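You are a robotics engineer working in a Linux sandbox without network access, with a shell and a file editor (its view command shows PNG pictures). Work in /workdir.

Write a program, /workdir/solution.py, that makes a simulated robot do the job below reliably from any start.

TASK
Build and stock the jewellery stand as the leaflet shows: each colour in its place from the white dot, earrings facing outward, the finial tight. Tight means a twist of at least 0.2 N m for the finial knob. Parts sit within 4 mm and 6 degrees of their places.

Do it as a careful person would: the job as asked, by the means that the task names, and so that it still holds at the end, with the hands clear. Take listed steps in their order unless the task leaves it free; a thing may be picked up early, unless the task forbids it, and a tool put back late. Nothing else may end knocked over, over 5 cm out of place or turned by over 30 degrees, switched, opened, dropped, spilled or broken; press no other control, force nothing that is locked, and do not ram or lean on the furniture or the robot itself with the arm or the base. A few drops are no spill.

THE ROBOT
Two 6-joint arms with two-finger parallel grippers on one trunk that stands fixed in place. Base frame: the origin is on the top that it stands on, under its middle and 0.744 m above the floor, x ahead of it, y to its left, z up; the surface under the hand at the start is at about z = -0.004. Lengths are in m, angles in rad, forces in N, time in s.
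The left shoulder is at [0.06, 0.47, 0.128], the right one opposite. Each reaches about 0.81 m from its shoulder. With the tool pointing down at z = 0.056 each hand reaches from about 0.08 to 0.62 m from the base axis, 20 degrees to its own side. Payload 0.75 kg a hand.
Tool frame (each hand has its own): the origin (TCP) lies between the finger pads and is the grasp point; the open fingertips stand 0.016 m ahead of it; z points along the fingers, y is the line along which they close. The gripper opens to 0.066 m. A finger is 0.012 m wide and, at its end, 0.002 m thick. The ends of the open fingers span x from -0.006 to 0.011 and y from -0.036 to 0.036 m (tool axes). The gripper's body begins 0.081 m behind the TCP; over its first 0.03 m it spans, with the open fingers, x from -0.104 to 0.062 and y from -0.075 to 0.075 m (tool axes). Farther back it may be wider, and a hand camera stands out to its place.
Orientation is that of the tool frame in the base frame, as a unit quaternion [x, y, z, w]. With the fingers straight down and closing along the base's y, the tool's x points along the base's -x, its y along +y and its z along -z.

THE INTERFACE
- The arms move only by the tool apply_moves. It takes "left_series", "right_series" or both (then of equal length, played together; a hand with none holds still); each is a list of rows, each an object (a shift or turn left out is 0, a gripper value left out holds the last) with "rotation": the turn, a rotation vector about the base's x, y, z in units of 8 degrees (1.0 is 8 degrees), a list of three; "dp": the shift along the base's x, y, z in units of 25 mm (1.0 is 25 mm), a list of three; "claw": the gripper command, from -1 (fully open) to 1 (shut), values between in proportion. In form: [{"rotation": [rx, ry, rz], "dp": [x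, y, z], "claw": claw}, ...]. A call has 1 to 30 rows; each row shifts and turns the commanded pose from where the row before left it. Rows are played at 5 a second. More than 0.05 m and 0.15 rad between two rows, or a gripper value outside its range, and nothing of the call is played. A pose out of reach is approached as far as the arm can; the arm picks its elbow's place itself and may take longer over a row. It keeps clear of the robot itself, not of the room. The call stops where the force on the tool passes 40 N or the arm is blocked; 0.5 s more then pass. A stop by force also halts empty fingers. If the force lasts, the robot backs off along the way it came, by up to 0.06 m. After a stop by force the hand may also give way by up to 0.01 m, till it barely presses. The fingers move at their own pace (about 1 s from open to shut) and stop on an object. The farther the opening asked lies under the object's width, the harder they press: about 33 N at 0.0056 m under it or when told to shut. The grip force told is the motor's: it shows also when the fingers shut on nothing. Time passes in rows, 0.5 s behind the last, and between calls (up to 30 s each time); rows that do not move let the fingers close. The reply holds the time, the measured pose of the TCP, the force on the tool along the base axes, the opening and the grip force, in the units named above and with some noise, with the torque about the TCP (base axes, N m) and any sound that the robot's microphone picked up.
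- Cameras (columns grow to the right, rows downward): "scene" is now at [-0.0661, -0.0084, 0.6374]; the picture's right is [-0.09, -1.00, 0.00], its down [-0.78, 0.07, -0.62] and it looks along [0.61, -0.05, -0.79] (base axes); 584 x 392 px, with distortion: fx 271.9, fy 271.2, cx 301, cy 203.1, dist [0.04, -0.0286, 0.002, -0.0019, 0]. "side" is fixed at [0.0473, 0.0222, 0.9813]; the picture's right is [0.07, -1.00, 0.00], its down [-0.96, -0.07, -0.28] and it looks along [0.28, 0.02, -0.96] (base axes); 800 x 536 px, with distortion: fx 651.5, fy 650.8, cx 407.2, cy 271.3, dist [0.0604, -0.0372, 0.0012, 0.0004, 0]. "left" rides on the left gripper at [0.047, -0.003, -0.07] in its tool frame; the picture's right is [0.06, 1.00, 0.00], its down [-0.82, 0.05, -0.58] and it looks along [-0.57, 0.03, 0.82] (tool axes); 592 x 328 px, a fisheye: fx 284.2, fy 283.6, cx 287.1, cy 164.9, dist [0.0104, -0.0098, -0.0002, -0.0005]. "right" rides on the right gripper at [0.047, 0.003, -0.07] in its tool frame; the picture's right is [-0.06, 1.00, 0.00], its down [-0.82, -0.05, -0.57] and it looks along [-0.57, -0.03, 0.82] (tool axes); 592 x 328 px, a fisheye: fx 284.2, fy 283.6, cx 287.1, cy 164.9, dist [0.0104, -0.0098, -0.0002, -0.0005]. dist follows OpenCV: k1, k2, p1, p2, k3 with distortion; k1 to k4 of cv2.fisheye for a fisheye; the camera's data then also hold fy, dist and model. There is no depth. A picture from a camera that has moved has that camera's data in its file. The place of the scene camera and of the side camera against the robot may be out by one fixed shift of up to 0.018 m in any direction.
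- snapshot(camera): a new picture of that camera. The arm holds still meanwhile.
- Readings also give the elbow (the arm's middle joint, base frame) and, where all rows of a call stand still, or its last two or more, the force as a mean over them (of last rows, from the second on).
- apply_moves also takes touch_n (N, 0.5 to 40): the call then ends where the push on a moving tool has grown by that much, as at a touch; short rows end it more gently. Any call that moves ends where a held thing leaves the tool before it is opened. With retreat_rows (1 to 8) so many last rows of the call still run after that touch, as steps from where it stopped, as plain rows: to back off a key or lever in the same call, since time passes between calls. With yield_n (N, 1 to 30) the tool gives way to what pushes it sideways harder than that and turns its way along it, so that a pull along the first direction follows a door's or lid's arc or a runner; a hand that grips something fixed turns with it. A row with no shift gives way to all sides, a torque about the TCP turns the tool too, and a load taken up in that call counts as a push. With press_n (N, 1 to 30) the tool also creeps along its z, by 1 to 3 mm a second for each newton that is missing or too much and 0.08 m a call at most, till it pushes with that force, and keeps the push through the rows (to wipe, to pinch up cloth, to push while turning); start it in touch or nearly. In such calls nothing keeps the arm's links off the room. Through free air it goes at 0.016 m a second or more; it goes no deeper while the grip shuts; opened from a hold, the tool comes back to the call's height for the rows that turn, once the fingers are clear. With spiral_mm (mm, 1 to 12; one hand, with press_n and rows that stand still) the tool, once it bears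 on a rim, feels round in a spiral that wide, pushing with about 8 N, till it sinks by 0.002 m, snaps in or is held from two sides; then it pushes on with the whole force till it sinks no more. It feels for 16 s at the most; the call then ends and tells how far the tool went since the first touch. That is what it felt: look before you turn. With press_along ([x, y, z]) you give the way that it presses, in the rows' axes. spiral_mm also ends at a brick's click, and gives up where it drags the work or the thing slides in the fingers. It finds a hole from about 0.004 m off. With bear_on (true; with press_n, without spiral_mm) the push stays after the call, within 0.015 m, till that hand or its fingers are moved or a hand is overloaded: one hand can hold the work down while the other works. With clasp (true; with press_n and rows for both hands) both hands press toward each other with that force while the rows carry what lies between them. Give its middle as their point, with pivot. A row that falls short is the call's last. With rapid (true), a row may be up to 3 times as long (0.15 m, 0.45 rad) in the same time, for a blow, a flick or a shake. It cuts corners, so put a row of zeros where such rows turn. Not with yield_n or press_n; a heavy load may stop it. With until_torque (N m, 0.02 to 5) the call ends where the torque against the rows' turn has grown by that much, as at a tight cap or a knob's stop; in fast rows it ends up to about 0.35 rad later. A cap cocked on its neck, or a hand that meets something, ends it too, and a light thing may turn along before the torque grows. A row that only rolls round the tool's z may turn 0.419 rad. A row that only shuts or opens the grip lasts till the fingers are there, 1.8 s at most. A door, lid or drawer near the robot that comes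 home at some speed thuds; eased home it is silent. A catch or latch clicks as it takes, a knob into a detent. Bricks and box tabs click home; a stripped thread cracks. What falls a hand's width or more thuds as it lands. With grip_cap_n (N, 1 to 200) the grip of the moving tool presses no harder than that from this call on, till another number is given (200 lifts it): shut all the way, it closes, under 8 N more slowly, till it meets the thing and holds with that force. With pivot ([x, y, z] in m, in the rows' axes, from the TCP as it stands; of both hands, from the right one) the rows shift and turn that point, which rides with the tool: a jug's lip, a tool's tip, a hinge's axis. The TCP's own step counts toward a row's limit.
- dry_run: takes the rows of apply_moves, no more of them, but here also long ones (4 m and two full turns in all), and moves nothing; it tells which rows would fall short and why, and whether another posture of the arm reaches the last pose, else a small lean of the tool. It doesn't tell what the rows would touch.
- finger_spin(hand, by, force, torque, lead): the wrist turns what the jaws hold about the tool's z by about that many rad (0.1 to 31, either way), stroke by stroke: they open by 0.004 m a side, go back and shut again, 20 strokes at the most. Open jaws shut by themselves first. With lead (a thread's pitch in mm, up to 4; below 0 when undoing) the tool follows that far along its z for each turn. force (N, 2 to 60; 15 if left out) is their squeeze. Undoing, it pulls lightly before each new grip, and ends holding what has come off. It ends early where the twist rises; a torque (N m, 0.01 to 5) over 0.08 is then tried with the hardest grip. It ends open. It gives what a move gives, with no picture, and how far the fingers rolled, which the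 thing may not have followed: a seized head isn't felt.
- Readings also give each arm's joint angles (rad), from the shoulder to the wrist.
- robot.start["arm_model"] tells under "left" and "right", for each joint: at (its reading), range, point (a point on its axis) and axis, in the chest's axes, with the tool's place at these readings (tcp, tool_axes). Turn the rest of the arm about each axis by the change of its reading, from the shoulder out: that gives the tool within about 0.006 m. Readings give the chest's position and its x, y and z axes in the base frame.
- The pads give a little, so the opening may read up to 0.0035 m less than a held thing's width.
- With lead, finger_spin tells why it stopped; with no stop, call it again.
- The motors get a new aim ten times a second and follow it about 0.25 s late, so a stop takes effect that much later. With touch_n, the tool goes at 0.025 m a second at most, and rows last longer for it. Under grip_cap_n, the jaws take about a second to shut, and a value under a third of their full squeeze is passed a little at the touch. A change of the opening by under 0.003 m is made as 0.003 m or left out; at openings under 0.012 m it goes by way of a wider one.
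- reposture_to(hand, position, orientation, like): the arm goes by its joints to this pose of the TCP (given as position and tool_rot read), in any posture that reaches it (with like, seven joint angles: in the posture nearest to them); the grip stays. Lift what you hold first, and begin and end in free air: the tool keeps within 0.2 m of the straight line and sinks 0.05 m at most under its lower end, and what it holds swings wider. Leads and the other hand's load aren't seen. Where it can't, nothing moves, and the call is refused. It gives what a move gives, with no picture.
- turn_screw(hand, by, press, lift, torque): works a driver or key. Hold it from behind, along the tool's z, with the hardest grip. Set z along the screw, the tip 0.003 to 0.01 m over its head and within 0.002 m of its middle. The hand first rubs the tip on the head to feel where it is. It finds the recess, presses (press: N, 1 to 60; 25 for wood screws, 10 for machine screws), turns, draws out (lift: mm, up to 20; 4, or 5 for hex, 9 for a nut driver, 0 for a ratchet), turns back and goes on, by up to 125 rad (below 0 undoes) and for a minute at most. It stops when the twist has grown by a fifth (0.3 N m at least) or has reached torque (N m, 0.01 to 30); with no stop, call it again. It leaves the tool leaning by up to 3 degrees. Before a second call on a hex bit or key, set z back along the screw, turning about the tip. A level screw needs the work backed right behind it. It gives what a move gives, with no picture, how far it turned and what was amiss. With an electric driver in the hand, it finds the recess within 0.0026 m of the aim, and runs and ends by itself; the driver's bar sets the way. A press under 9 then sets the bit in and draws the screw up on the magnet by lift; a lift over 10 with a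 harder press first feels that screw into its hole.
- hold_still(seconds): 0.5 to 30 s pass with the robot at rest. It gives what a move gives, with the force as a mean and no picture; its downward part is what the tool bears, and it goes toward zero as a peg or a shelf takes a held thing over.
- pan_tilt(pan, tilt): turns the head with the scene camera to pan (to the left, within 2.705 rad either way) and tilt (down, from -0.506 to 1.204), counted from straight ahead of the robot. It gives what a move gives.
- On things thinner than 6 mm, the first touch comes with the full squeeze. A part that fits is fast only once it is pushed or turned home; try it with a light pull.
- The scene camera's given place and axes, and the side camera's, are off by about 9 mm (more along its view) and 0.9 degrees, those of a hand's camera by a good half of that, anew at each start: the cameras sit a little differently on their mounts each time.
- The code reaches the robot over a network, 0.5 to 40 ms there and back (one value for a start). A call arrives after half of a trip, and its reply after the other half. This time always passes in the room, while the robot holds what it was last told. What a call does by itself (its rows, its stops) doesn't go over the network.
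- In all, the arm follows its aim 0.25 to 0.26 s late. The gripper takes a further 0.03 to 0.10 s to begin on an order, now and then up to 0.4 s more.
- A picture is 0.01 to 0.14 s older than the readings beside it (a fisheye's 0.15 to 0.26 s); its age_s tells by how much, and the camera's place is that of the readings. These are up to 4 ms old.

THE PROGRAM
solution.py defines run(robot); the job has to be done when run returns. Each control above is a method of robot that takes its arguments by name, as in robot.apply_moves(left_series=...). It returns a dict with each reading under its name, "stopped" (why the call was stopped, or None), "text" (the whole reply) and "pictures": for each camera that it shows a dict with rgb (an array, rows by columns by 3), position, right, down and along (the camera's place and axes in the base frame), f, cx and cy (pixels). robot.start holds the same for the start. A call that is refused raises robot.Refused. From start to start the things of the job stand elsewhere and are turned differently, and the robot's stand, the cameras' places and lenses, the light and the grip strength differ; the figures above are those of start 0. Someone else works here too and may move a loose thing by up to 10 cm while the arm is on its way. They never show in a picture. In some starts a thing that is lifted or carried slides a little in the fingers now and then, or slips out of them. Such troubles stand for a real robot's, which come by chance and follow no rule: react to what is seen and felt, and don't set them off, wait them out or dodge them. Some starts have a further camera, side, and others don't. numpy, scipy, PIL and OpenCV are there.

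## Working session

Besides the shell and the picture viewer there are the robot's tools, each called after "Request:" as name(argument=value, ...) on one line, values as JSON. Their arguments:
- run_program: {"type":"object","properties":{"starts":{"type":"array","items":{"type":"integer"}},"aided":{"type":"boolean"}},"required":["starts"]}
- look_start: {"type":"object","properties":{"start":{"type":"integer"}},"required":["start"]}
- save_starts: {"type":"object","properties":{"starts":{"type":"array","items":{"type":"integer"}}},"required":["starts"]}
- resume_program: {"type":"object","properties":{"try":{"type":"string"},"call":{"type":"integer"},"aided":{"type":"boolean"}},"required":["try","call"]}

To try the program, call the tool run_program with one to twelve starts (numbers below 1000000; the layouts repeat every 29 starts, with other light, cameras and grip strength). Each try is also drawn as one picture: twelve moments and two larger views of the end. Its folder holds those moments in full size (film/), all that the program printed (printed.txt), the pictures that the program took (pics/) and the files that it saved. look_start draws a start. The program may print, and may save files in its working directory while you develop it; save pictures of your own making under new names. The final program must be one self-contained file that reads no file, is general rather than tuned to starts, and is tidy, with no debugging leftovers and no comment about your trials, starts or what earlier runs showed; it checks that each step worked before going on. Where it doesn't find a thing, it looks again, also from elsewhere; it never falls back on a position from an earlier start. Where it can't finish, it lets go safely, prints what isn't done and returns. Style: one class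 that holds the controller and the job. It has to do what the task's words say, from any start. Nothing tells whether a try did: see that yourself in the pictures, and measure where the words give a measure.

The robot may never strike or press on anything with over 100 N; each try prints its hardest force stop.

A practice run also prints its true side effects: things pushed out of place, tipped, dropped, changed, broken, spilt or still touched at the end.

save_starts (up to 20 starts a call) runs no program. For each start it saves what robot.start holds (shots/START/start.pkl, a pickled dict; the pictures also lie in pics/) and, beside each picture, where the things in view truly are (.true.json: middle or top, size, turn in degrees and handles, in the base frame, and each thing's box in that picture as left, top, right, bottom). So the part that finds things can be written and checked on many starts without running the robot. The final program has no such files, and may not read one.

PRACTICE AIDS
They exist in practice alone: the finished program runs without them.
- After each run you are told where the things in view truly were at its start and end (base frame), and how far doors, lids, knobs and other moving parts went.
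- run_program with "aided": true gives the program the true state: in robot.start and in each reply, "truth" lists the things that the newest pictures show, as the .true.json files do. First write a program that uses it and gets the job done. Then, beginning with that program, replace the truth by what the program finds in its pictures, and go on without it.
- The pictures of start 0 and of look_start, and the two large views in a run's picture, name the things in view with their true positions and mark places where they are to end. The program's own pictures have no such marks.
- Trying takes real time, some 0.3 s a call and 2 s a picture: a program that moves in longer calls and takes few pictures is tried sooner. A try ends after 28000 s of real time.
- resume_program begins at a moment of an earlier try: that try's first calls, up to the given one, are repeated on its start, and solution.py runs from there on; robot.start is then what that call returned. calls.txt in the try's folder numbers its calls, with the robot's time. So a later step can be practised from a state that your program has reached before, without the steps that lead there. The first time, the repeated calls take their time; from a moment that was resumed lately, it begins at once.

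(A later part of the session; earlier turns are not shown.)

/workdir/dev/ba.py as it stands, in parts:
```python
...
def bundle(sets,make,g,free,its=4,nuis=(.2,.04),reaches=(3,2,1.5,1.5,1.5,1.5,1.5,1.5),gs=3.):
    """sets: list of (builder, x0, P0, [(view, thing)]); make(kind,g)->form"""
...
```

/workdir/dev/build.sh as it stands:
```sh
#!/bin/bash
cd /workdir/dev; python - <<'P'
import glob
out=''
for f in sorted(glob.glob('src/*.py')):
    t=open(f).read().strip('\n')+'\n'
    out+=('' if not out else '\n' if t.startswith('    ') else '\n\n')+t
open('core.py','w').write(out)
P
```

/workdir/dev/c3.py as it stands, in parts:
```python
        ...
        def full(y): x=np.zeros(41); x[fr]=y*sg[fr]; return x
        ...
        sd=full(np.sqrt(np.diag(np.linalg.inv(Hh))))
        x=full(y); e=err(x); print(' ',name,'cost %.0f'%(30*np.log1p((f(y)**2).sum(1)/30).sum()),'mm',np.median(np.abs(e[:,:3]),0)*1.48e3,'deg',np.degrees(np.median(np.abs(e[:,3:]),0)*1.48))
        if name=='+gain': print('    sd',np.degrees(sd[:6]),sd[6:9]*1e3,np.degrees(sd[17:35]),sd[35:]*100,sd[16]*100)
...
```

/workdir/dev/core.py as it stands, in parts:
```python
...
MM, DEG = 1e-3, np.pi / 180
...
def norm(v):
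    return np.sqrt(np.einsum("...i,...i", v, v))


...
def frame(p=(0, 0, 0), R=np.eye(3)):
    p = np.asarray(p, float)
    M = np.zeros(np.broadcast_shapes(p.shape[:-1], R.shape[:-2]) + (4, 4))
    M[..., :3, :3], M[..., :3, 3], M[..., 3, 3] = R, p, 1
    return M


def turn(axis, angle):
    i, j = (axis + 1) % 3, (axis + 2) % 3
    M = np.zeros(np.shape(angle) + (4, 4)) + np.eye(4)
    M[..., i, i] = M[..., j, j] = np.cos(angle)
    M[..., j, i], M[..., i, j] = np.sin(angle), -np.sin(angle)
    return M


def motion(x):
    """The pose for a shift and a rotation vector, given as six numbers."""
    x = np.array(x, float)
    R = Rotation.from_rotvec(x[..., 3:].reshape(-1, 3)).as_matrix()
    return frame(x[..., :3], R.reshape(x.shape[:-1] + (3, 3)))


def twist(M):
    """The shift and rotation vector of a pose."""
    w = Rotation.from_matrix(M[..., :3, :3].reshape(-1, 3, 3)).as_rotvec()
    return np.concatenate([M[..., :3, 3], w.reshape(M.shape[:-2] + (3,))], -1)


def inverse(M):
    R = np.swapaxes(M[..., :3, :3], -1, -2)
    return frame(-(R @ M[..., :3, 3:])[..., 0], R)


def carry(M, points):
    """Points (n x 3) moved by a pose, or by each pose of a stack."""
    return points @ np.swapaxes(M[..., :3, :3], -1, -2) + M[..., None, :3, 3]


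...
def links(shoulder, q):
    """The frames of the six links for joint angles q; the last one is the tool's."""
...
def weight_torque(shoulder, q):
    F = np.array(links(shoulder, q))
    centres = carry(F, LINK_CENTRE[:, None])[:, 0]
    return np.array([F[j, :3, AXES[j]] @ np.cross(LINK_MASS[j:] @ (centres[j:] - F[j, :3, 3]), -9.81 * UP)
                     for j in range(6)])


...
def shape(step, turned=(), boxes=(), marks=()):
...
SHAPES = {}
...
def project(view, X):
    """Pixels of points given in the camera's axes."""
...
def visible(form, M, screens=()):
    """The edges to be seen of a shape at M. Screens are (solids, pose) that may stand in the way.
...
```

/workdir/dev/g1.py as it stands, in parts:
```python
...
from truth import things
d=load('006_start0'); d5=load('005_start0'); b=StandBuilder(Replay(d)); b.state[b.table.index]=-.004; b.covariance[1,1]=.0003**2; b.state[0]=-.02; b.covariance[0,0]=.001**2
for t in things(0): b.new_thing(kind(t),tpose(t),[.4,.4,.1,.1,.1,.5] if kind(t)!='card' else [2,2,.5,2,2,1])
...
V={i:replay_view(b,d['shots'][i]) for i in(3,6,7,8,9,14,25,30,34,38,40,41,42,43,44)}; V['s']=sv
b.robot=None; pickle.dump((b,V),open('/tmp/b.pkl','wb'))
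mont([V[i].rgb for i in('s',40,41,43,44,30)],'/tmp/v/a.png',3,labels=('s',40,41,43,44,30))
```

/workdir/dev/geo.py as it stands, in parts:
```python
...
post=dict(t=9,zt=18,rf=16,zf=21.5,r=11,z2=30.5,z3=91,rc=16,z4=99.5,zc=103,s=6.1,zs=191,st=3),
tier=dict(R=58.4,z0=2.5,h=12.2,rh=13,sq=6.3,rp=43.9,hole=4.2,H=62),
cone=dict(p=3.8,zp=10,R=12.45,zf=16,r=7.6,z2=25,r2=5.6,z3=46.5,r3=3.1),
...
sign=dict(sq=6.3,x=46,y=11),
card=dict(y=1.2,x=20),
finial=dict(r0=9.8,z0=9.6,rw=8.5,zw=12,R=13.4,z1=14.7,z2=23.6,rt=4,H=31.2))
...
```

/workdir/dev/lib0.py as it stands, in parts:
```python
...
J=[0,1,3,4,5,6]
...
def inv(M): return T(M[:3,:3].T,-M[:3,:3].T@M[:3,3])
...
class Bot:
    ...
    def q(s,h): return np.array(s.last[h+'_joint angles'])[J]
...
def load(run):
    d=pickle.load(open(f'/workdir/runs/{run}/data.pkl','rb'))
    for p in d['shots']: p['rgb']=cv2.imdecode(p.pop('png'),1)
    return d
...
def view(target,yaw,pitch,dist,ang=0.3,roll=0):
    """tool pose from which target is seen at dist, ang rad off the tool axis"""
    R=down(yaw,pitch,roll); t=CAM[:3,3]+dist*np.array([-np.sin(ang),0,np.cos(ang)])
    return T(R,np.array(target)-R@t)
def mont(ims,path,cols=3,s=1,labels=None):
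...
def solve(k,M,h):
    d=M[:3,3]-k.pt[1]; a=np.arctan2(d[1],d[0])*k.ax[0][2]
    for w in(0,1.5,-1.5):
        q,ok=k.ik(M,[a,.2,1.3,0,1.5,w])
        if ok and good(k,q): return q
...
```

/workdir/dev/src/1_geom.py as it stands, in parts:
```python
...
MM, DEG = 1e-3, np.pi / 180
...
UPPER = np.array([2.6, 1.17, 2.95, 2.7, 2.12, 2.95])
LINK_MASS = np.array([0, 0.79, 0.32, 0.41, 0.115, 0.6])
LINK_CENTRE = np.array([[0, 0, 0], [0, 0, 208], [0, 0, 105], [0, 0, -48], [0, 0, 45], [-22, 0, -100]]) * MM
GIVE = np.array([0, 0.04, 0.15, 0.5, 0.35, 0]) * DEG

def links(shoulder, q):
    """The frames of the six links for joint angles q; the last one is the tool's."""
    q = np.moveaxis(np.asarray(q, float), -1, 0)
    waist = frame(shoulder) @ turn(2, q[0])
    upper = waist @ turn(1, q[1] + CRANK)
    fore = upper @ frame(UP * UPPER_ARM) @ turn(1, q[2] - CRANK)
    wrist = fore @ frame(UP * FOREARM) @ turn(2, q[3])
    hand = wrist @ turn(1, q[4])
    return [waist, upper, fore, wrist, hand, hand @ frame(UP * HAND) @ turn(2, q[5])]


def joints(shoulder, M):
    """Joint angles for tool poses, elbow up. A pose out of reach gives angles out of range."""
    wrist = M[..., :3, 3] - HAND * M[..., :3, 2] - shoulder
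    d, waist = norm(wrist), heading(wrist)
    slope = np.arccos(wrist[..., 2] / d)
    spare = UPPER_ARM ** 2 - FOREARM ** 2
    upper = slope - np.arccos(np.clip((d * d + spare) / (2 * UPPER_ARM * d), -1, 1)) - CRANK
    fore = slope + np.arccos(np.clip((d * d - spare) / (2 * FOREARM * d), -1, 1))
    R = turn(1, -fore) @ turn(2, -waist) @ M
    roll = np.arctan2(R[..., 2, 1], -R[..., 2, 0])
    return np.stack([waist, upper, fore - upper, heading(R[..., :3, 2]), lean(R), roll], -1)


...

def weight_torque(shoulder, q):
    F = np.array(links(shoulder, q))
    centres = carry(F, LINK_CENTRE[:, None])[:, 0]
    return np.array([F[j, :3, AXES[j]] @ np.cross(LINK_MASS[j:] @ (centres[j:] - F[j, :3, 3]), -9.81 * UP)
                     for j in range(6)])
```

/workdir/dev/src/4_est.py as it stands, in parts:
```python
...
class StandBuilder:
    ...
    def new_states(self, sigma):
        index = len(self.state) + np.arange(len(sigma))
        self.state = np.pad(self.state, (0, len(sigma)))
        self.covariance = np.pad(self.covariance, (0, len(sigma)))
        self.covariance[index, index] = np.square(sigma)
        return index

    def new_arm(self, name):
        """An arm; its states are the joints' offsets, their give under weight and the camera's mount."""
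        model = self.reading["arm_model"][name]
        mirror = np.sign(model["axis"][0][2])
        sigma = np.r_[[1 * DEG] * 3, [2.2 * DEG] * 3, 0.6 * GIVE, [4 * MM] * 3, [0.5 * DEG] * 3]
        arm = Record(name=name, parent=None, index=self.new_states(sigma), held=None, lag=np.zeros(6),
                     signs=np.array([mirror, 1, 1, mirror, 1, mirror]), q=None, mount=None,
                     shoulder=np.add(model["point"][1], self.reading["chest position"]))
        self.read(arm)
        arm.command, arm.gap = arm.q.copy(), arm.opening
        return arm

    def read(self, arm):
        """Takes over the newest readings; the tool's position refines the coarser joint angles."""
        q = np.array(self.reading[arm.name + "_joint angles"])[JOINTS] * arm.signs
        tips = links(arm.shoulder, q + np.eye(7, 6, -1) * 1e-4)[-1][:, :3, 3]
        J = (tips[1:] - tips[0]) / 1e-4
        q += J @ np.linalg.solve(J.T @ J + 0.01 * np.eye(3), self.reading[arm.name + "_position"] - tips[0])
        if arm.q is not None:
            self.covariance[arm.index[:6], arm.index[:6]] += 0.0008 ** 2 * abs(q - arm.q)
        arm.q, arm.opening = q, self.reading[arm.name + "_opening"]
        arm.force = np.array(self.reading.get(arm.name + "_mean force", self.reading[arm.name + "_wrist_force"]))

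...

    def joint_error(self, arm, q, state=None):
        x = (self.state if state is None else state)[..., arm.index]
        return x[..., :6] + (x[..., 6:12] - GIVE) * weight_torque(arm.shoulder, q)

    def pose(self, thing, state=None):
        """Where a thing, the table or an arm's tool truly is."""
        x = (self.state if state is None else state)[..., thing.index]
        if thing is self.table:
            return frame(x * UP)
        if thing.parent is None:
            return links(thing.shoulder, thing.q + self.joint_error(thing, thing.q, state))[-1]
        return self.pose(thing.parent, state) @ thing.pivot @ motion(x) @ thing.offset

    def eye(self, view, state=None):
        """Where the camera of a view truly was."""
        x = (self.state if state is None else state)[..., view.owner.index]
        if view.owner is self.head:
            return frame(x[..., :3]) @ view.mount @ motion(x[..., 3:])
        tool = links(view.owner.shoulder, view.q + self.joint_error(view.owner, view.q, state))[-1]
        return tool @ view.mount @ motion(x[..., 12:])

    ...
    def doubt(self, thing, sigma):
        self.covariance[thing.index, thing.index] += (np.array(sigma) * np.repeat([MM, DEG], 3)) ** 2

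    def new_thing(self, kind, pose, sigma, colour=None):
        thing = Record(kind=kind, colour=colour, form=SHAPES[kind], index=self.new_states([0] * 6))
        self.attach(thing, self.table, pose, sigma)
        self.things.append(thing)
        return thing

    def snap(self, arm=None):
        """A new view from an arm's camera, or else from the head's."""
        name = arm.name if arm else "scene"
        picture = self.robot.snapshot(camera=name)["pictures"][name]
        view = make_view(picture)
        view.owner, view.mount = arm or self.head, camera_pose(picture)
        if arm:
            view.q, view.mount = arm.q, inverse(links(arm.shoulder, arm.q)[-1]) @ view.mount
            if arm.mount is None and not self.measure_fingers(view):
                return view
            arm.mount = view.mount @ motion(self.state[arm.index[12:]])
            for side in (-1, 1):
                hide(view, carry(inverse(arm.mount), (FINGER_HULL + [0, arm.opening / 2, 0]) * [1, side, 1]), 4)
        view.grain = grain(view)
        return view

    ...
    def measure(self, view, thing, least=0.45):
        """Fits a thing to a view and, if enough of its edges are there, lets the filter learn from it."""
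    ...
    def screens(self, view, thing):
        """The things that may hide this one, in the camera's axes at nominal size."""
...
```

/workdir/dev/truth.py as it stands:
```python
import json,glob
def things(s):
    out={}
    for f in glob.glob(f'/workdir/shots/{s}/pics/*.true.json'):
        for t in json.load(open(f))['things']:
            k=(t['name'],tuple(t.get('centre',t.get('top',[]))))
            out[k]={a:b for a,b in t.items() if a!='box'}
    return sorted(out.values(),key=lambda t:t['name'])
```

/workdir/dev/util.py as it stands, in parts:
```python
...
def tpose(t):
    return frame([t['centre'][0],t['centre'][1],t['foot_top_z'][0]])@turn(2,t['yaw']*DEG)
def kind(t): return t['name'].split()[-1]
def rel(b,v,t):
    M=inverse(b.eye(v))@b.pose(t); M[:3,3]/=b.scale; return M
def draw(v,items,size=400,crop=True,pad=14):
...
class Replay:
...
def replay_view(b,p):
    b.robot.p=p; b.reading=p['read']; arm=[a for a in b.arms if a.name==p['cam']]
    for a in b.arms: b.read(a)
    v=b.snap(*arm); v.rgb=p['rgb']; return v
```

View /tmp/v/a.png

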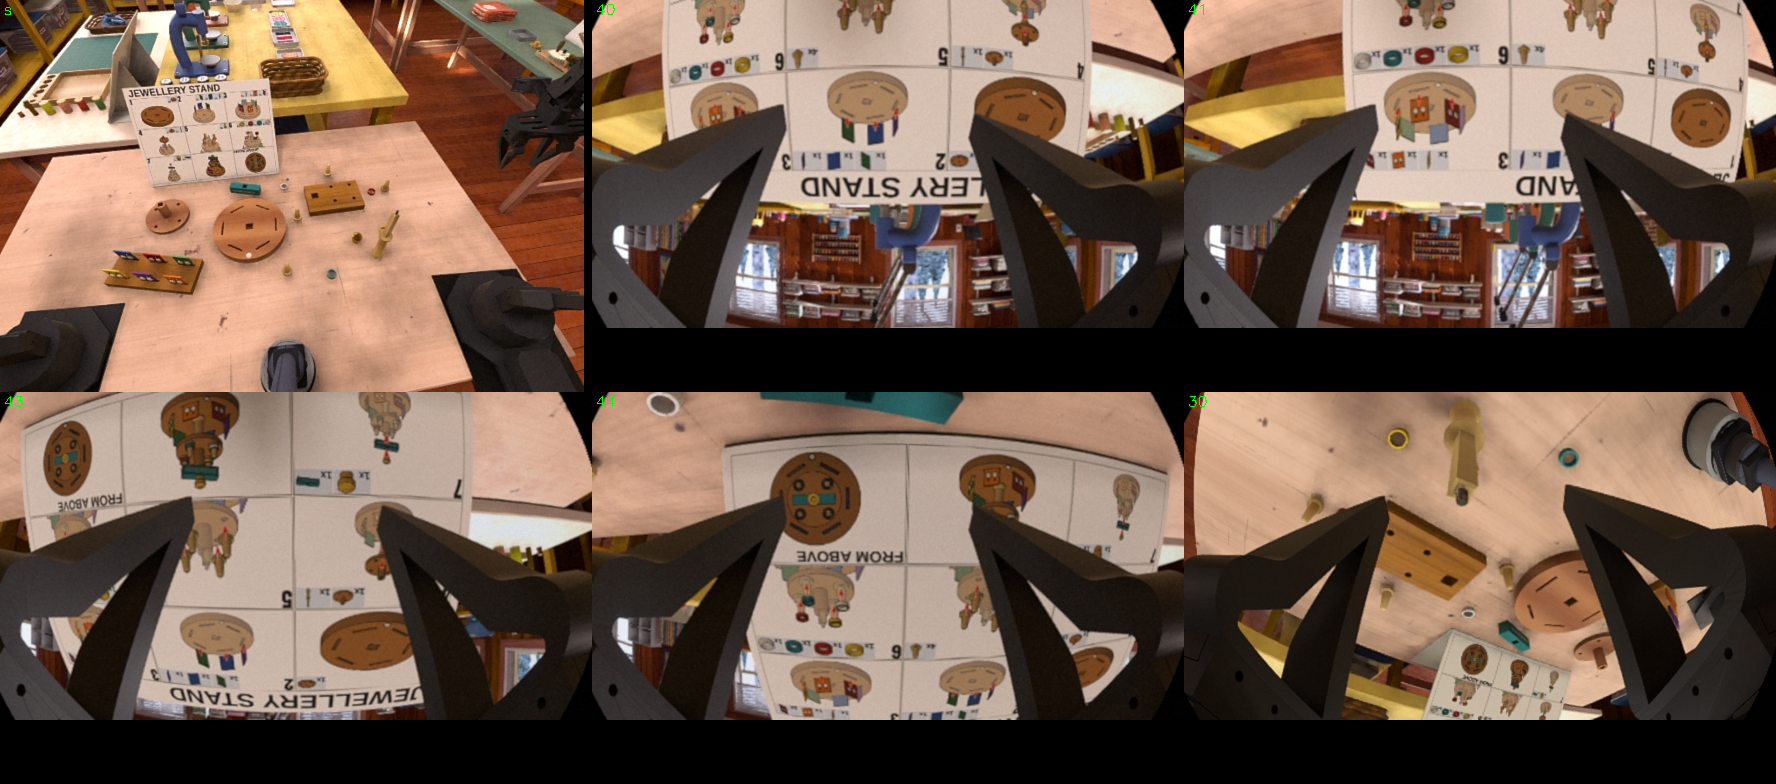

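```bash
cd /workdir/dev; sed -i 's/card=dict(y=1.2,x=20)/card=dict(y=1.5,x=20)/; s/R=58.4,z0=2.5,h=12.2,rh=13,sq=6.3,rp=43.9/R=58.5,z0=1.8,h=12.1,rh=13,sq=6.3,rp=43.9/' geo.py; cat > g5.py <<'E'
from util import *
import geo
from truth import things
d=load('006_start0'); d5=load('005_start0')
class B(StandBuilder):
    def eye(s,v,state=None):
        return super().eye(v,state)@motion((s.state if state is None else state)[...,s.w])
b=B(Replay(d)); b.w=b.new_states([0]*6); b.state[:2]=-.02,-.0045; b.covariance[1,1]=.0003**2; b.covariance[0,0]=.001**2
for t in things(0):
    if kind(t)!='card': b.new_thing(kind(t),tpose(t)@frame([0,0,-.0005]),[.3,.3,.05,.05,.05,.3])
b.new_thing('finial',frame([.2806,-.1986,-.0045]),[1,1,.1,.1,.1,0]); b.things.sort(key=lambda t:-t.form.radius-t.form.height/4)
replay_view(b,d5['shots'][40]); replay_view(b,d5['shots'][70]); D=[]
for i,p in enumerate(d5['shots'][2:77]+d['shots'][:45]):
    if p['cam'] not in('left','right') or p['tag']=='claw': continue
    P=b.covariance.copy(); v=replay_view(b,p); b.covariance=P
    b.state[b.w]=b.covariance[b.w]=b.covariance[:,b.w]=0; S=np.diag([.0015]*3+[.008]*3)**2; b.covariance[np.ix_(b.w,b.w)]=S; H=np.zeros((6,6))
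    for t in b.things:
        if norm(rel(b,v,t)[:3,3])>.5: continue
        f=b.measure(v,t,.55)
        if f.good:
            M=rel(b,v,t); J=twist(inverse(M)@motion(np.eye(6)*1e-5)@M)/1e-5; H+=J@f.information@J.T
    if H.any(): D.append(Record(arm=v.owner.name,q=v.q,mount=v.mount,eye=b.eye(v),H=H,i=i-75,sh=v.owner.shoulder,w=b.state[b.w].copy(),tau=weight_torque(v.owner.shoulder,v.q)))
pickle.dump(D,open('/tmp/D.pkl','wb'))
E
cat > g6.py <<'E'
from util import *
D=pickle.load(open('/tmp/D.pkl','rb'))
for arm in('left','right'):
    L=[l for l in D if l.arm==arm]; q=np.array([l.q for l in L]); tau=np.array([l.tau for l in L]); dr=np.sign(q-np.roll(q,1,0))
    W=np.array([np.linalg.cholesky(np.linalg.inv(np.linalg.inv(l.H+np.eye(6))+np.diag([3e-4]*3+[1e-3]*3)**2)).T for l in L]); E=np.array([l.eye for l in L]); C=np.array([l.mount for l in L])
    feats=dict(off=(np.ones_like(q),.04),grav=(tau,.02),gsign=(np.tanh(tau/.02),.01),gsoft=(np.tanh(tau/.2),.01),dir=(dr,.01),gain=(q,.02),s1=(np.sin(q),.01),c1=(np.cos(q),.01),s2=(np.sin(2*q),.01),c2=(np.cos(2*q),.01))
    for use in('off','off grav','off grav gsign','off grav gsoft','off grav dir','off grav gain','off grav s1 c1','off grav s1 c1 s2 c2','off grav geo'):
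        u=use.split(); geo='geo' in u; u=[a for a in u if a!='geo']
        def f(y):
            F=links(L[0].sh,q+sum(feats[k][0]*feats[k][1]*y[6+6*i:12+6*i] for i,k in enumerate(u))); M=F[-1]
            if geo:
                for j in range(5): M=F[j]@motion(y[-30:].reshape(5,6)[j]*([.001]*3+[.005]*3))@inverse(F[j])@M
                M=frame(L[0].sh)@motion(y[-36:-30]*([.002]*3+[.005]*3))@frame(-L[0].sh)@M
            return np.einsum('nij,nj->ni',W,twist(inverse(E)@M@C@motion(y[:6]*([.004]*3+[.01]*3))))
        y=np.zeros(6+6*len(u)+36*geo)
        for it in range(6):
            r=f(y); w=np.repeat(1/(1+(r*r).sum(1)/40) if it>1 else np.ones(len(r)),6); A=np.stack([(f(y+1e-3*e)-r).ravel()/1e-3 for e in np.eye(len(y))],1)
            y-=np.linalg.solve(A.T*w@A+np.eye(len(y)),A.T*w@r.ravel()+y)
        c=(f(y)**2).sum(1); print(arm,len(L),use,'cost %.0f'%(40*np.log1p(c/40).sum()),[(L[k].i,int(c[k])) for k in np.argsort(-c)[:3]],'' if geo else y[-6:]*feats[u[-1]][1]/DEG)
E
python g5.py; python g6.py
```

```text
left 60 off cost 168 [(-75, 28), (20, 11), (14, 11)] [ 0.23  0.32 -0.21 -0.03  0.66  1.43]
left 60 off grav cost 94 [(-75, 24), (-74, 8), (-73, 7)] [ 0.   -0.01 -0.13 -0.48 -0.12 -0.36]
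left 60 off grav gsign cost 94 [(-75, 24), (-74, 8), (-73, 7)] [0.   0.03 0.01 0.01 0.   0.01]
left 60 off grav gsoft cost 94 [(-75, 24), (-74, 8), (-73, 7)] [ 0.    0.03  0.01  0.03 -0.02 -0.08]
left 60 off grav dir cost 93 [(-75, 23), (-74, 8), (-73, 7)] [-0.    0.    0.01 -0.    0.    0.01]
left 60 off grav gain cost 84 [(-75, 22), (-74, 6), (-73, 6)] [-0.02 -0.12 -0.02  0.08 -0.07  0.02]
left 60 off grav s1 c1 cost 73 [(-75, 22), (-74, 7), (-73, 6)] [-0.11 -0.13  0.04  0.04  0.06  0.04]
left 60 off grav s1 c1 s2 c2 cost 69 [(-75, 21), (-74, 7), (-73, 5)] [-0.01 -0.08 -0.04  0.03  0.09 -0.03]
left 60 off grav geo cost 66 [(-75, 22), (-74, 6), (-73, 5)] 
right 39 off cost 77 [(-36, 39), (-33, 6), (-35, 5)] [ 1.36 -0.03  0.18 -1.38 -2.13  0.63]
right 39 off grav cost 44 [(-36, 32), (-35, 4), (-33, 3)] [ 0.    0.02 -0.21 -0.   -0.1   1.07]
right 39 off grav gsign cost 43 [(-36, 31), (-35, 4), (-33, 3)] [ 0.   -0.01  0.05  0.    0.    0.05]
right 39 off grav gsoft cost 44 [(-36, 31), (-35, 4), (-33, 3)] [ 0.   -0.01  0.05  0.01  0.    0.24]
right 39 off grav dir cost 44 [(-36, 31), (-35, 4), (-33, 3)] [ 0.  0. -0. -0. -0. -0.]
right 39 off grav gain cost 41 [(-36, 30), (-35, 3), (-33, 2)] [ 0.04  0.04 -0.04  0.04 -0.03  0.04]
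right 39 off grav s1 c1 cost 39 [(-36, 29), (-35, 3), (-33, 2)] [-0.07 -0.13  0.09  0.2  -0.01 -0.03]
right 39 off grav s1 c1 s2 c2 cost 37 [(-36, 28), (-35, 3), (-33, 3)] [ 0.03 -0.05 -0.03  0.08 -0.04  0.02]
right 39 off grav geo cost 37 [(-36, 28), (-35, 3), (-33, 2)] 
```

```bash
cd /workdir/dev; sed -i 's/^        f=b.measure(v,t,.55)/        f=b.measure(v,t,.55)\n        if i-75 in(19,20,21,30,35,37) and f.length: print(i-75,t.kind,"%.2f %.1f %d"%(f.share,f.surprise,f.length),end="; ")/' g5.py; echo 'print(); print([l.i for l in D if l.arm=="right"]); print([(l.i,l.w*1e3) for l in D if l.i in(19,20,21,30,35,37)])' >> g5.py; python g5.py
```

```text
19 base 0.95 1.9 364; 19 cone 0.46 0.1 287; 19 finial 0.26 0.0 25; 20 base 0.71 0.6 401; 20 post 0.58 1.4 176; 20 cone 0.35 0.1 20; 20 cone 0.39 0.9 346; 20 ring 0.29 0.2 108; 21 base 0.75 0.4 679; 21 cone 0.64 0.3 170; 21 cone 0.35 0.7 285; 21 cone 0.66 0.0 64; 21 cone 0.68 0.1 81; 21 ring 0.57 0.1 71; 21 ring 0.61 0.1 57; 30 post 0.32 3.3 444; 30 cone 0.30 0.2 99; 30 cone 0.47 0.3 90; 30 cone 0.54 0.1 49; 30 ring 0.34 0.0 88; 30 ring 0.49 0.3 95; 35 post 0.32 0.6 82; 35 cone 0.37 0.2 59; 35 cone 0.18 0.1 68; 35 finial 0.15 0.0 145; 35 ring 0.38 0.1 133; 35 ring 0.36 0.4 147; 37 post 0.17 0.2 433; 37 cone 0.32 0.2 76; 37 cone 0.11 0.1 338; 37 finial 0.10 0.0 33; 37 ring 0.21 0.3 152; 37 ring 0.31 0.1 88; 
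[-36, -35, -34, -33, -32, -31, -30, -29, -28, -27, -26, -25, -24, -23, -22, -21, -20, -19, -18, -17, -16, -15, -14, -13, -12, -11, -10, -9, -8, -7, -6, -5, -4, -3, -2, -1, 28, 29, 32]
[(19, array([0., 0., 0., 0., 0., 0.])), (20, array([0., 0., 0., 0., 0., 0.])), (21, array([0., 0., 0., 0., 0., 0.]))]
```

```bash
cd /workdir/dev; sed -i 's/x\[..., 12:\]/x[..., 12:18]/; s/arm.index\[12:\]/arm.index[12:18]/' src/4_est.py; ./build.sh; sed -i 's/; D=\[\]$/; D=[]\nfor a in b.arms: a.index=np.r_[a.index,b.w]/' g5.py; python g5.py | tail -1; python g6.py
```

```text
[(19, array([-0.3 , -0.05,  0.25, 11.41,  3.49,  1.74])), (20, array([ 0.19, -0.13, -0.64,  7.44,  3.08,  4.77])), (21, array([ 0.89, -0.99,  1.43, -1.88,  2.48,  2.84])), (30, array([ 1.69, -0.27, -2.18,  3.01,  0.42,  1.77])), (35, array([-0.37, -1.17,  0.08,  3.19,  0.55,  4.11])), (37, array([ 6.04, -1.05,  0.05,  9.55,  2.21, -7.34]))]
left 62 off cost 653 [(4, 36), (20, 32), (22, 29)] [ 0.16  0.46 -0.33  0.08  0.72  1.41]
left 62 off grav cost 605 [(20, 36), (19, 33), (4, 33)] [ 0.    0.   -0.01 -0.39  0.04  0.31]
left 62 off grav gsign cost 602 [(20, 37), (19, 33), (4, 32)] [ 0.    0.03 -0.02 -0.   -0.04 -0.01]
left 62 off grav gsoft cost 585 [(20, 37), (19, 33), (4, 32)] [ 0.    0.03 -0.02 -0.03 -0.28  0.07]
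left 62 off grav dir cost 593 [(4, 38), (20, 35), (19, 31)] [-0.02 -0.    0.01 -0.01 -0.01 -0.03]
left 62 off grav gain cost 543 [(4, 35), (20, 29), (19, 28)] [-0.16 -0.47  0.03 -0.17 -0.04 -0.06]
left 62 off grav s1 c1 cost 524 [(11, 31), (4, 30), (20, 29)] [-0.28 -0.1  -0.06 -0.23 -0.09  0.01]
left 62 off grav s1 c1 s2 c2 cost 504 [(20, 34), (11, 30), (19, 27)] [ 0.14 -0.03 -0.04 -0.06  0.09 -0.08]
left 62 off grav geo cost 229 [(-75, 14), (3, 12), (11, 10)] 
right 48 off cost 983 [(37, 378), (39, 191), (32, 160)] [ 1.27 -0.26  0.38 -1.34 -2.26  0.39]
right 48 off grav cost 855 [(37, 324), (39, 205), (36, 76)] [ 0.    0.08 -0.06  0.51  0.09  0.83]
right 48 off grav gsign cost 846 [(37, 329), (39, 214), (36, 71)] [ 0.   -0.05  0.03  0.06 -0.03  0.06]
right 48 off grav gsoft cost 845 [(37, 334), (39, 212), (36, 70)] [ 0.   -0.    0.04  0.32 -0.07  0.14]
right 48 off grav dir cost 851 [(37, 319), (39, 203), (36, 75)] [ 0.   -0.01 -0.01 -0.01  0.    0.02]
right 48 off grav gain cost 701 [(37, 209), (39, 110), (36, 94)] [ 0.4  -0.52  0.13 -0.14  0.09  0.17]
right 48 off grav s1 c1 cost 713 [(37, 233), (39, 109), (36, 76)] [-0.24  0.45 -0.15  0.05  0.02  0.09]
right 48 off grav s1 c1 s2 c2 cost 633 [(37, 175), (39, 115), (36, 70)] [ 0.26  0.22  0.37  0.09 -0.35 -0.04]
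right 48 off grav geo cost 148 [(-36, 32), (37, 8), (-20, 5)] 
```

```bash
cd /workdir/dev; cat > g6.py <<'E'
from util import *
D=pickle.load(open('/tmp/D.pkl','rb'))
for arm in('left','right'):
    L=[l for l in D if l.arm==arm][2:]; q=np.array([l.q for l in L]); tau=np.array([l.tau for l in L])
    W=np.array([np.linalg.cholesky(np.linalg.inv(np.linalg.inv(l.H+np.eye(6))+np.diag([3e-4]*3+[1e-3]*3)**2)).T for l in L]); E=np.array([l.eye for l in L]); C=np.array([l.mount for l in L])
    for use in [[]]+[[j] for j in range(12)]+[[0,1],list(range(12))]:
        S=np.zeros((12,3)); S[use]=1; S=S.reshape(6,6)*([.003]*3+[.01]*3); fr=S>0
        def f(y):
            F=links(L[0].sh,q+.04*y[6:12]+tau*.02*y[12:18]); M=F[-1]; G=S.copy(); G[fr]*=y[18:]
            for j in range(4,-1,-1): M=F[j]@motion(G[j+1])@inverse(F[j])@M
            M=frame(L[0].sh)@motion(G[0])@frame(-L[0].sh)@M
            return np.einsum('nij,nj->ni',W,twist(inverse(E)@M@C@motion(y[:6]*([.004]*3+[.01]*3))))
        y=np.zeros(18+fr.sum())
        for it in range(5):
            r=f(y); w=np.repeat(1/(1+(r*r).sum(1)/40) if it>1 else np.ones(len(r)),6); A=np.stack([(f(y+1e-3*e)-r).ravel()/1e-3 for e in np.eye(len(y))],1)
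            y-=np.linalg.solve(A.T*w@A+np.eye(len(y)),A.T*w@r.ravel()+y)
        c=(f(y)**2).sum(1); print(arm,use,'cost %.0f'%(40*np.log1p(c/40).sum()),y[12:18]*.02/DEG if len(use)!=1 else '',(y[18:]*S[fr]*1e3).round(1))
E
python g6.py
```

```text
left [] cost 583 [ 0.    0.   -0.01 -0.38  0.03  0.28] []
left [0] cost 452  [ 2.1 -0.4  1.6]
left [1] cost 389  [-3.  -8.1  0.2]
left [2] cost 550  [ 0.7 -0.5  2. ]
left [3] cost 561  [2.5 0.5 0.2]
left [4] cost 579  [ 0.2 -0.4  0.2]
left [5] cost 545  [0.2 0.5 3.5]
left [6] cost 547  [-0.8 -0.5  1. ]
left [7] cost 580  [-1.  -0.3  0.1]
left [8] cost 554  [ 0.1 -0.3  1.2]
left [9] cost 582  [-0.5  0.7  0.1]
left [10] cost 573  [ 0.7 -0.3 -1.1]
left [11] cost 571  [-2.   0.7  1.5]
left [0, 1] cost 248 [ 0.    0.01  0.01  0.18  0.04 -0.34] [ 2.1  0.2  1.9 -3.5 -8.4 -0. ]
left [0, 1, 2, 3, 4, 5, 6, 7, 8, 9, 10, 11] cost 211 [ 0.    0.03 -0.05  0.27  0.12 -0.58] [ 2.2  0.1  0.6 -4.2 -8.6 -0.   0.9 -0.2  0.6 -0.6  0.4 -0.   0.  -0.2 -1.1  0.6  0.4  1.  -1.7 -0.2 -0.  -0.4  0.4 -0.1  0.7  0.1 -0.   0.7  0.5 -0.1 -0.1  0.1 -0.8  0.1  0.5  1.4]
right [] cost 815 [ 0.    0.08 -0.05  0.51  0.08  0.68] []
right [0] cost 179  [-7.4  0.6 -1.2]
right [1] cost 805  [ 4.4 -3.1  1.3]
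right [2] cost 740  [-2.2  1.2 -2.6]
right [3] cost 806  [-2.  -0.8  1.3]
right [4] cost 801  [-0.4  0.9 -0.6]
right [5] cost 811  [ 0.5 -0.8 -2.2]
right [6] cost 772  [ 2.   1.  -0.6]
right [7] cost 813  [ 0.9  0.6 -1.3]
right [8] cost 774  [-1.5 -0.4 -1.5]
right [9] cost 801  [ 2.5 -2.3 -1.2]
right [10] cost 807  [-0.4 -0.4 -2.5]
right [11] cost 812  [ 1.3 -2.3  0.4]
right [0, 1] cost 134 [ 0.    0.01 -0.06 -0.11 -0.03  1.22] [-7.6  0.8 -1.5 -2.4  4.7  0.5]
right [0, 1, 2, 3, 4, 5, 6, 7, 8, 9, 10, 11] cost 121 [ 0.    0.   -0.02 -0.28 -0.11  1.35] [-7.4  1.5 -0.4 -3.9  6.9  0.6 -1.  -0.1 -0.5 -0.  -0.2  0.6  0.1 -0.1 -0.2  0.5 -0.2 -1.3  1.1 -0.1  0.2  0.3 -0.5 -1.4 -0.5  0.2  0.2 -0.5 -1.8 -1.4  0.   0.2 -2.8  0.4 -1.8 -0.2]
```

```bash
cd /workdir/dev; python - <<'E'
import re
p='src/1_geom.py'; t=open(p).read()
a=t.index("def weight_torque"); wt=t[a:]; t=t[:a]
a=t.index("LINK_MASS"); b=t.index("\n\ndef links"); cs=t[a:b]; t=t[:a]+t[b:]
open(p,'w').write(t); open('util.py','a').write(cs+wt)
p='src/4_est.py'; t=open(p).read()
a=t.index("    def joint_error"); b=t.index("    def pose")
t=t[:a]+'''    def links(self, arm, q, state=None):
        """Where an arm's links truly are at the joint readings q."""
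        x = (self.state if state is None else state)[..., arm.index]
        return links(frame(arm.shoulder) @ motion(x[..., 6:12]), q + x[..., :6])

    def joints(self, arm, pose):
        """The joint readings at which the tool truly has a pose."""
        x = self.state[arm.index]
        return joints(inverse(frame(arm.shoulder) @ motion(x[6:12])) @ pose) - x[:6]

'''+t[b:]
t=t.replace("links(thing.shoulder, thing.q + self.joint_error(thing, thing.q, state))[-1]","self.links(thing, thing.q, state)[-1]")
t=t.replace("""        tool = links(view.owner.shoulder, view.q + self.joint_error(view.owner, view.q, state))[-1]
        return tool @""","        return self.links(view.owner, view.q, state)[-1] @")
t=t.replace("0.6 * GIVE,","[4 * MM] * 3, [0.5 * DEG] * 3,").replace("the joints' offsets, their give under weight and the camera's mount","the joints' offsets, its own mount and its camera's mount")
t=t.replace("tips = links(arm.shoulder,","tips = links(frame(arm.shoulder),")
open(p,'w').write(t)
p='src/1_geom.py'; t=open(p).read()
t=t.replace("frame(shoulder) @ turn","shoulder @ turn").replace("def joints(shoulder, M):","def joints(M):").replace(" - shoulder\n","\n").replace("for tool poses, elbow up.","for tool poses in the shoulder's axes, elbow up.")
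open(p,'w').write(t)
E
./build.sh; sed -i 's/links(shoulder, q)/links(frame(shoulder), q)/' util.py; sed -i 's/links(L\[0\].sh,/links(frame(L[0].sh),/; s/for use in .*/for use in [[0],[1],[0,1],list(range(12))]:/' g6.py; python g5.py | tail -1; python g6.py
```

```text
left [0] cost 452  [ 2.1 -0.4  1.6]
left [1] cost 389  [-3.  -8.1  0.2]
left [0, 1] cost 248 [ 0.    0.01  0.01  0.18  0.04 -0.34] [ 2.1  0.2  1.9 -3.5 -8.4 -0. ]
left [0, 1, 2, 3, 4, 5, 6, 7, 8, 9, 10, 11] cost 211 [ 0.    0.03 -0.05  0.27  0.12 -0.58] [ 2.2  0.1  0.6 -4.2 -8.6 -0.   0.9 -0.2  0.6 -0.6  0.4 -0.   0.  -0.2 -1.1  0.6  0.4  1.  -1.7 -0.2 -0.  -0.4  0.4 -0.1  0.7  0.1 -0.   0.7  0.5 -0.1 -0.1  0.1 -0.8  0.1  0.5  1.4]
right [0] cost 179  [-7.4  0.6 -1.2]
right [1] cost 805  [ 4.4 -3.1  1.3]
right [0, 1] cost 134 [ 0.    0.01 -0.06 -0.11 -0.03  1.22] [-7.6  0.8 -1.5 -2.4  4.7  0.5]
right [0, 1, 2, 3, 4, 5, 6, 7, 8, 9, 10, 11] cost 121 [ 0.    0.   -0.02 -0.28 -0.11  1.35] [-7.4  1.5 -0.4 -3.9  6.9  0.6 -1.  -0.1 -0.5 -0.  -0.2  0.6  0.1 -0.1 -0.2  0.5 -0.2 -1.3  1.1 -0.1  0.2  0.3 -0.5 -1.4 -0.5  0.2  0.2 -0.5 -1.8 -1.4  0.   0.2 -2.8  0.4 -1.8 -0.2]Traceback (most recent call last):
  File "/workdir/dev/g5.py", line 12, in <module>
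    replay_view(b,d5['shots'][40]); replay_view(b,d5['shots'][70]); D=[]
    ~~~~~~~~~~~^^^^^^^^^^^^^^^^^^^
  File "/workdir/dev/util.py", line 29, in replay_view
    v=b.snap(*arm); v.rgb=p['rgb']; return v
  File "/workdir/dev/core.py", line 457, in snap
    view.q, view.mount = arm.q, inverse(links(arm.shoulder, arm.q)[-1]) @ view.mount
                                        ~~~~~^^^^^^^^^^^^^^^^^^^^^
  File "/workdir/dev/core.py", line 85, in links
    waist = shoulder @ turn(2, q[0])
            ~~~~~~~~~^~~~~~~~~~~~~~~
ValueError: matmul: Input operand 1 has a mismatch in its core dimension 0, with gufunc signature (n?,k),(k,m?)->(n?,m?) (size 4 is different from 3)
```

```bash
cd /workdir/dev; sed -i 's/inverse(links(arm.shoulder, arm.q)/inverse(links(frame(arm.shoulder), arm.q)/' src/4_est.py; sed -i 's/frame(arm.shoulder)/arm.shoulder/g; s/shoulder=np.add(model\["point"\]\[1\], self.reading\["chest position"\]))/shoulder=frame(np.add(model["point"][1], self.reading["chest position"])))/' src/4_est.py; ./build.sh; echo 'print([b.state[a.index[6:12]]*1e3 for a in b.arms]); print(np.std([l.w for l in D if l.i>0],0)*1e3)' >> g5.py; sed -i 's/for use in .*/for use in [[0,1]]:/' g6.py; python g5.py | tail -3; python g6.py
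```

```text
left [0, 1] cost 248 [ 0.    0.01  0.01  0.18  0.04 -0.34] [ 2.1  0.2  1.9 -3.5 -8.4 -0. ]
right [0, 1] cost 134 [ 0.    0.01 -0.06 -0.11 -0.03  1.22] [-7.6  0.8 -1.5 -2.4  4.7  0.5]Traceback (most recent call last):
  File "/workdir/dev/g5.py", line 24, in <module>
    if H.any(): D.append(Record(arm=v.owner.name,q=v.q,mount=v.mount,eye=b.eye(v),H=H,i=i-75,sh=v.owner.shoulder,w=b.state[b.w].copy(),tau=weight_torque(v.owner.shoulder,v.q)))
                                                                                                                                           ~~~~~~~~~~~~~^^^^^^^^^^^^^^^^^^^^^^
  File "/workdir/dev/util.py", line 34, in weight_torque
    F = np.array(links(frame(shoulder), q))
                       ~~~~~^^^^^^^^^^
  File "/workdir/dev/core.py", line 30, in frame
    M[..., :3, :3], M[..., :3, 3], M[..., 3, 3] = R, p, 1
                    ~^^^^^^^^^^^^
ValueError: could not broadcast input array from shape (4,4) into shape (4,3)
```

```bash
cd /workdir/dev; sed -i 's/links(frame(shoulder), q)/links(shoulder, q)/' util.py; sed -i 's/sh=v.owner.shoulder/sh=v.owner.shoulder[:3,3]/' g5.py;  python g5.py | tail -3; python g6.py
```

```text
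[(19, array([-0.57,  0.14,  1.01,  7.33,  2.82,  2.5 ])), (20, array([-0.39, -0.14,  0.27,  3.72,  2.16,  3.76])), (21, array([ 0.22, -0.52,  0.77, -1.85, -0.37,  1.72])), (30, array([ 0.67,  0.42, -0.5 ,  0.79,  0.07, -0.65])), (35, array([ 0.26,  0.03, -0.07,  2.52, -3.68,  0.15])), (37, array([0.51, 0.34, 0.74, 3.39, 2.69, 0.73]))]
[array([ 1.87, -0.38,  0.16, -1.55, -7.16,  0.31]), array([-8.14,  1.23, -2.  , -1.75,  3.49,  1.7 ])]
[0.35 0.6  0.41 2.66 1.96 1.73]
left [0, 1] cost 250 [ 0.    0.01 -0.    0.17  0.04 -0.28] [ 2.3  0.2  1.7 -3.  -8.4 -0. ]
right [0, 1] cost 121 [ 0.    0.01 -0.06 -0.13  0.01  0.95] [-8.4  1.  -1.8 -2.4  4.6  0.5]
```

```bash
cd /workdir/dev; sed -i 's/0.0008 \*\* 2/0.001 ** 2/' src/4_est.py; ./build.sh; sed -i 's/V={i:replay_view(b,d\[.shots.\]\[i\]) for i in(.*)};/V={i:replay_view(b,d["shots"][i]) for i in range(2,45)};/' g1.py; python g1.py >/dev/null; cat > g7.py <<'E'
from ba import *
import geo
from scipy.optimize import least_squares
b,V=pickle.load(open('/tmp/b.pkl','rb')); s=V['s']; E=inverse(b.eye(s)); z=b.state[1]
def place(x): return frame([x[0],x[1],z])@turn(2,x[2])
def rectfit(px,x0,tilted,h=0):
    def f(x):
        P=np.array([[-1,-1],[1,-1],[1,1],[-1,1]])*x[3:5]
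        P=carry(turn(0,x[5]),np.c_[P[:,0],P[:,1]+x[4],np.zeros(4)]) if tilted else np.c_[P,np.full(4,h)]
        return (project(s,carry(E@place(x),P*b.scale))-px).ravel()
    r=least_squares(f,x0); print(r.x*1e3,abs(r.fun).max()); return r.x
L=rectfit([(152,186),(278,176),(269,79),(123,88)],[.5,.2,-1.57,.19,.14,1.2],1)
B=rectfit([(308,211),(364,205),(356,180),(304,187)],[.4,-.2,-1.57,.08,.04],0,.02)
cards=[t for t in b.things if t.kind=='card']; C=np.array([b.pose(t)[:3,3] for t in cards]); c=(C[2]+C[3])/2
def make(k,g):
    if k=='rack': return shape(5.3,boxes=[(g['rx'],g['ry'],0,g['rz'])])
    if k=='block': return shape(5.3,boxes=[(g['bx'],g['by'],0,g['bz'])])
    if k=='card': return shape(2.1,boxes=[(20,g['cy'],0,60)])
    return SHAPES[k]
g=dict(rx=104,ry=42,rz=20,bx=B[3]*1e3,by=B[4]*1e3,bz=22,cy=1.5)
for k in('rack','block'): SHAPES[k]=make(k,g)
rack=b.new_thing('rack',place([c[0],c[1],-101*DEG]),[3,3,.05,.02,.02,1]); block=b.new_thing('block',place(B),[3,3,.05,.02,.02,2])
for t in cards: b.doubt(t,[1,1,.2,2,1,1])
sets=[(b,b.state.copy(),b.covariance+np.eye(len(b.state))*1e-12,[(v,t) for v in V.values() for t in[rack,block]+cards if norm(rel(b,v,t)[:3,3])<.45 or v is s])]
g=bundle(sets,make,g,list(g),7,reaches=(8,6,4,3,2,1.5,1.5))
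for t in cards: print(twist(inverse(b.pose(rack))@b.pose(t))/np.repeat([MM*b.scale,DEG],3))
mont([draw(V[i],[(rel(b,V[i],t),visible(t.form,rel(b,V[i],t),b.screens(V[i],t))) for t in T],450) for i,T in((7,[rack]+cards),(9,[rack]+cards),(30,[block]),('s',[block,rack]))],'/tmp/v/a.png',4)
E
python g7.py
```

```text
[  532.9    193.02 -1540.47   198.47   144.04  1053.58] 0.5981653777971303
[  426.1   -160.7  -1520.75    83.25    47.75] 0.8497614104082345
rx=105.01(0.16) ry=42.36(0.07) rz=18.72(0.16) bx=82.10(0.17) by=49.93(0.11) bz=23.57(0.11) cy=1.39(0.04) {'rack': 0.841, 'card': 0.712, 'block': 0.862}
[ 0.19 24.04  4.79  1.84 -0.19 -0.05]
[ 72.78 -27.8    5.09  -1.98  -0.67  -0.15]
[-72.63 -21.08   5.54   5.82   0.93   0.29]
[72.26 23.56  4.64  1.3  -0.06 -0.12]
```

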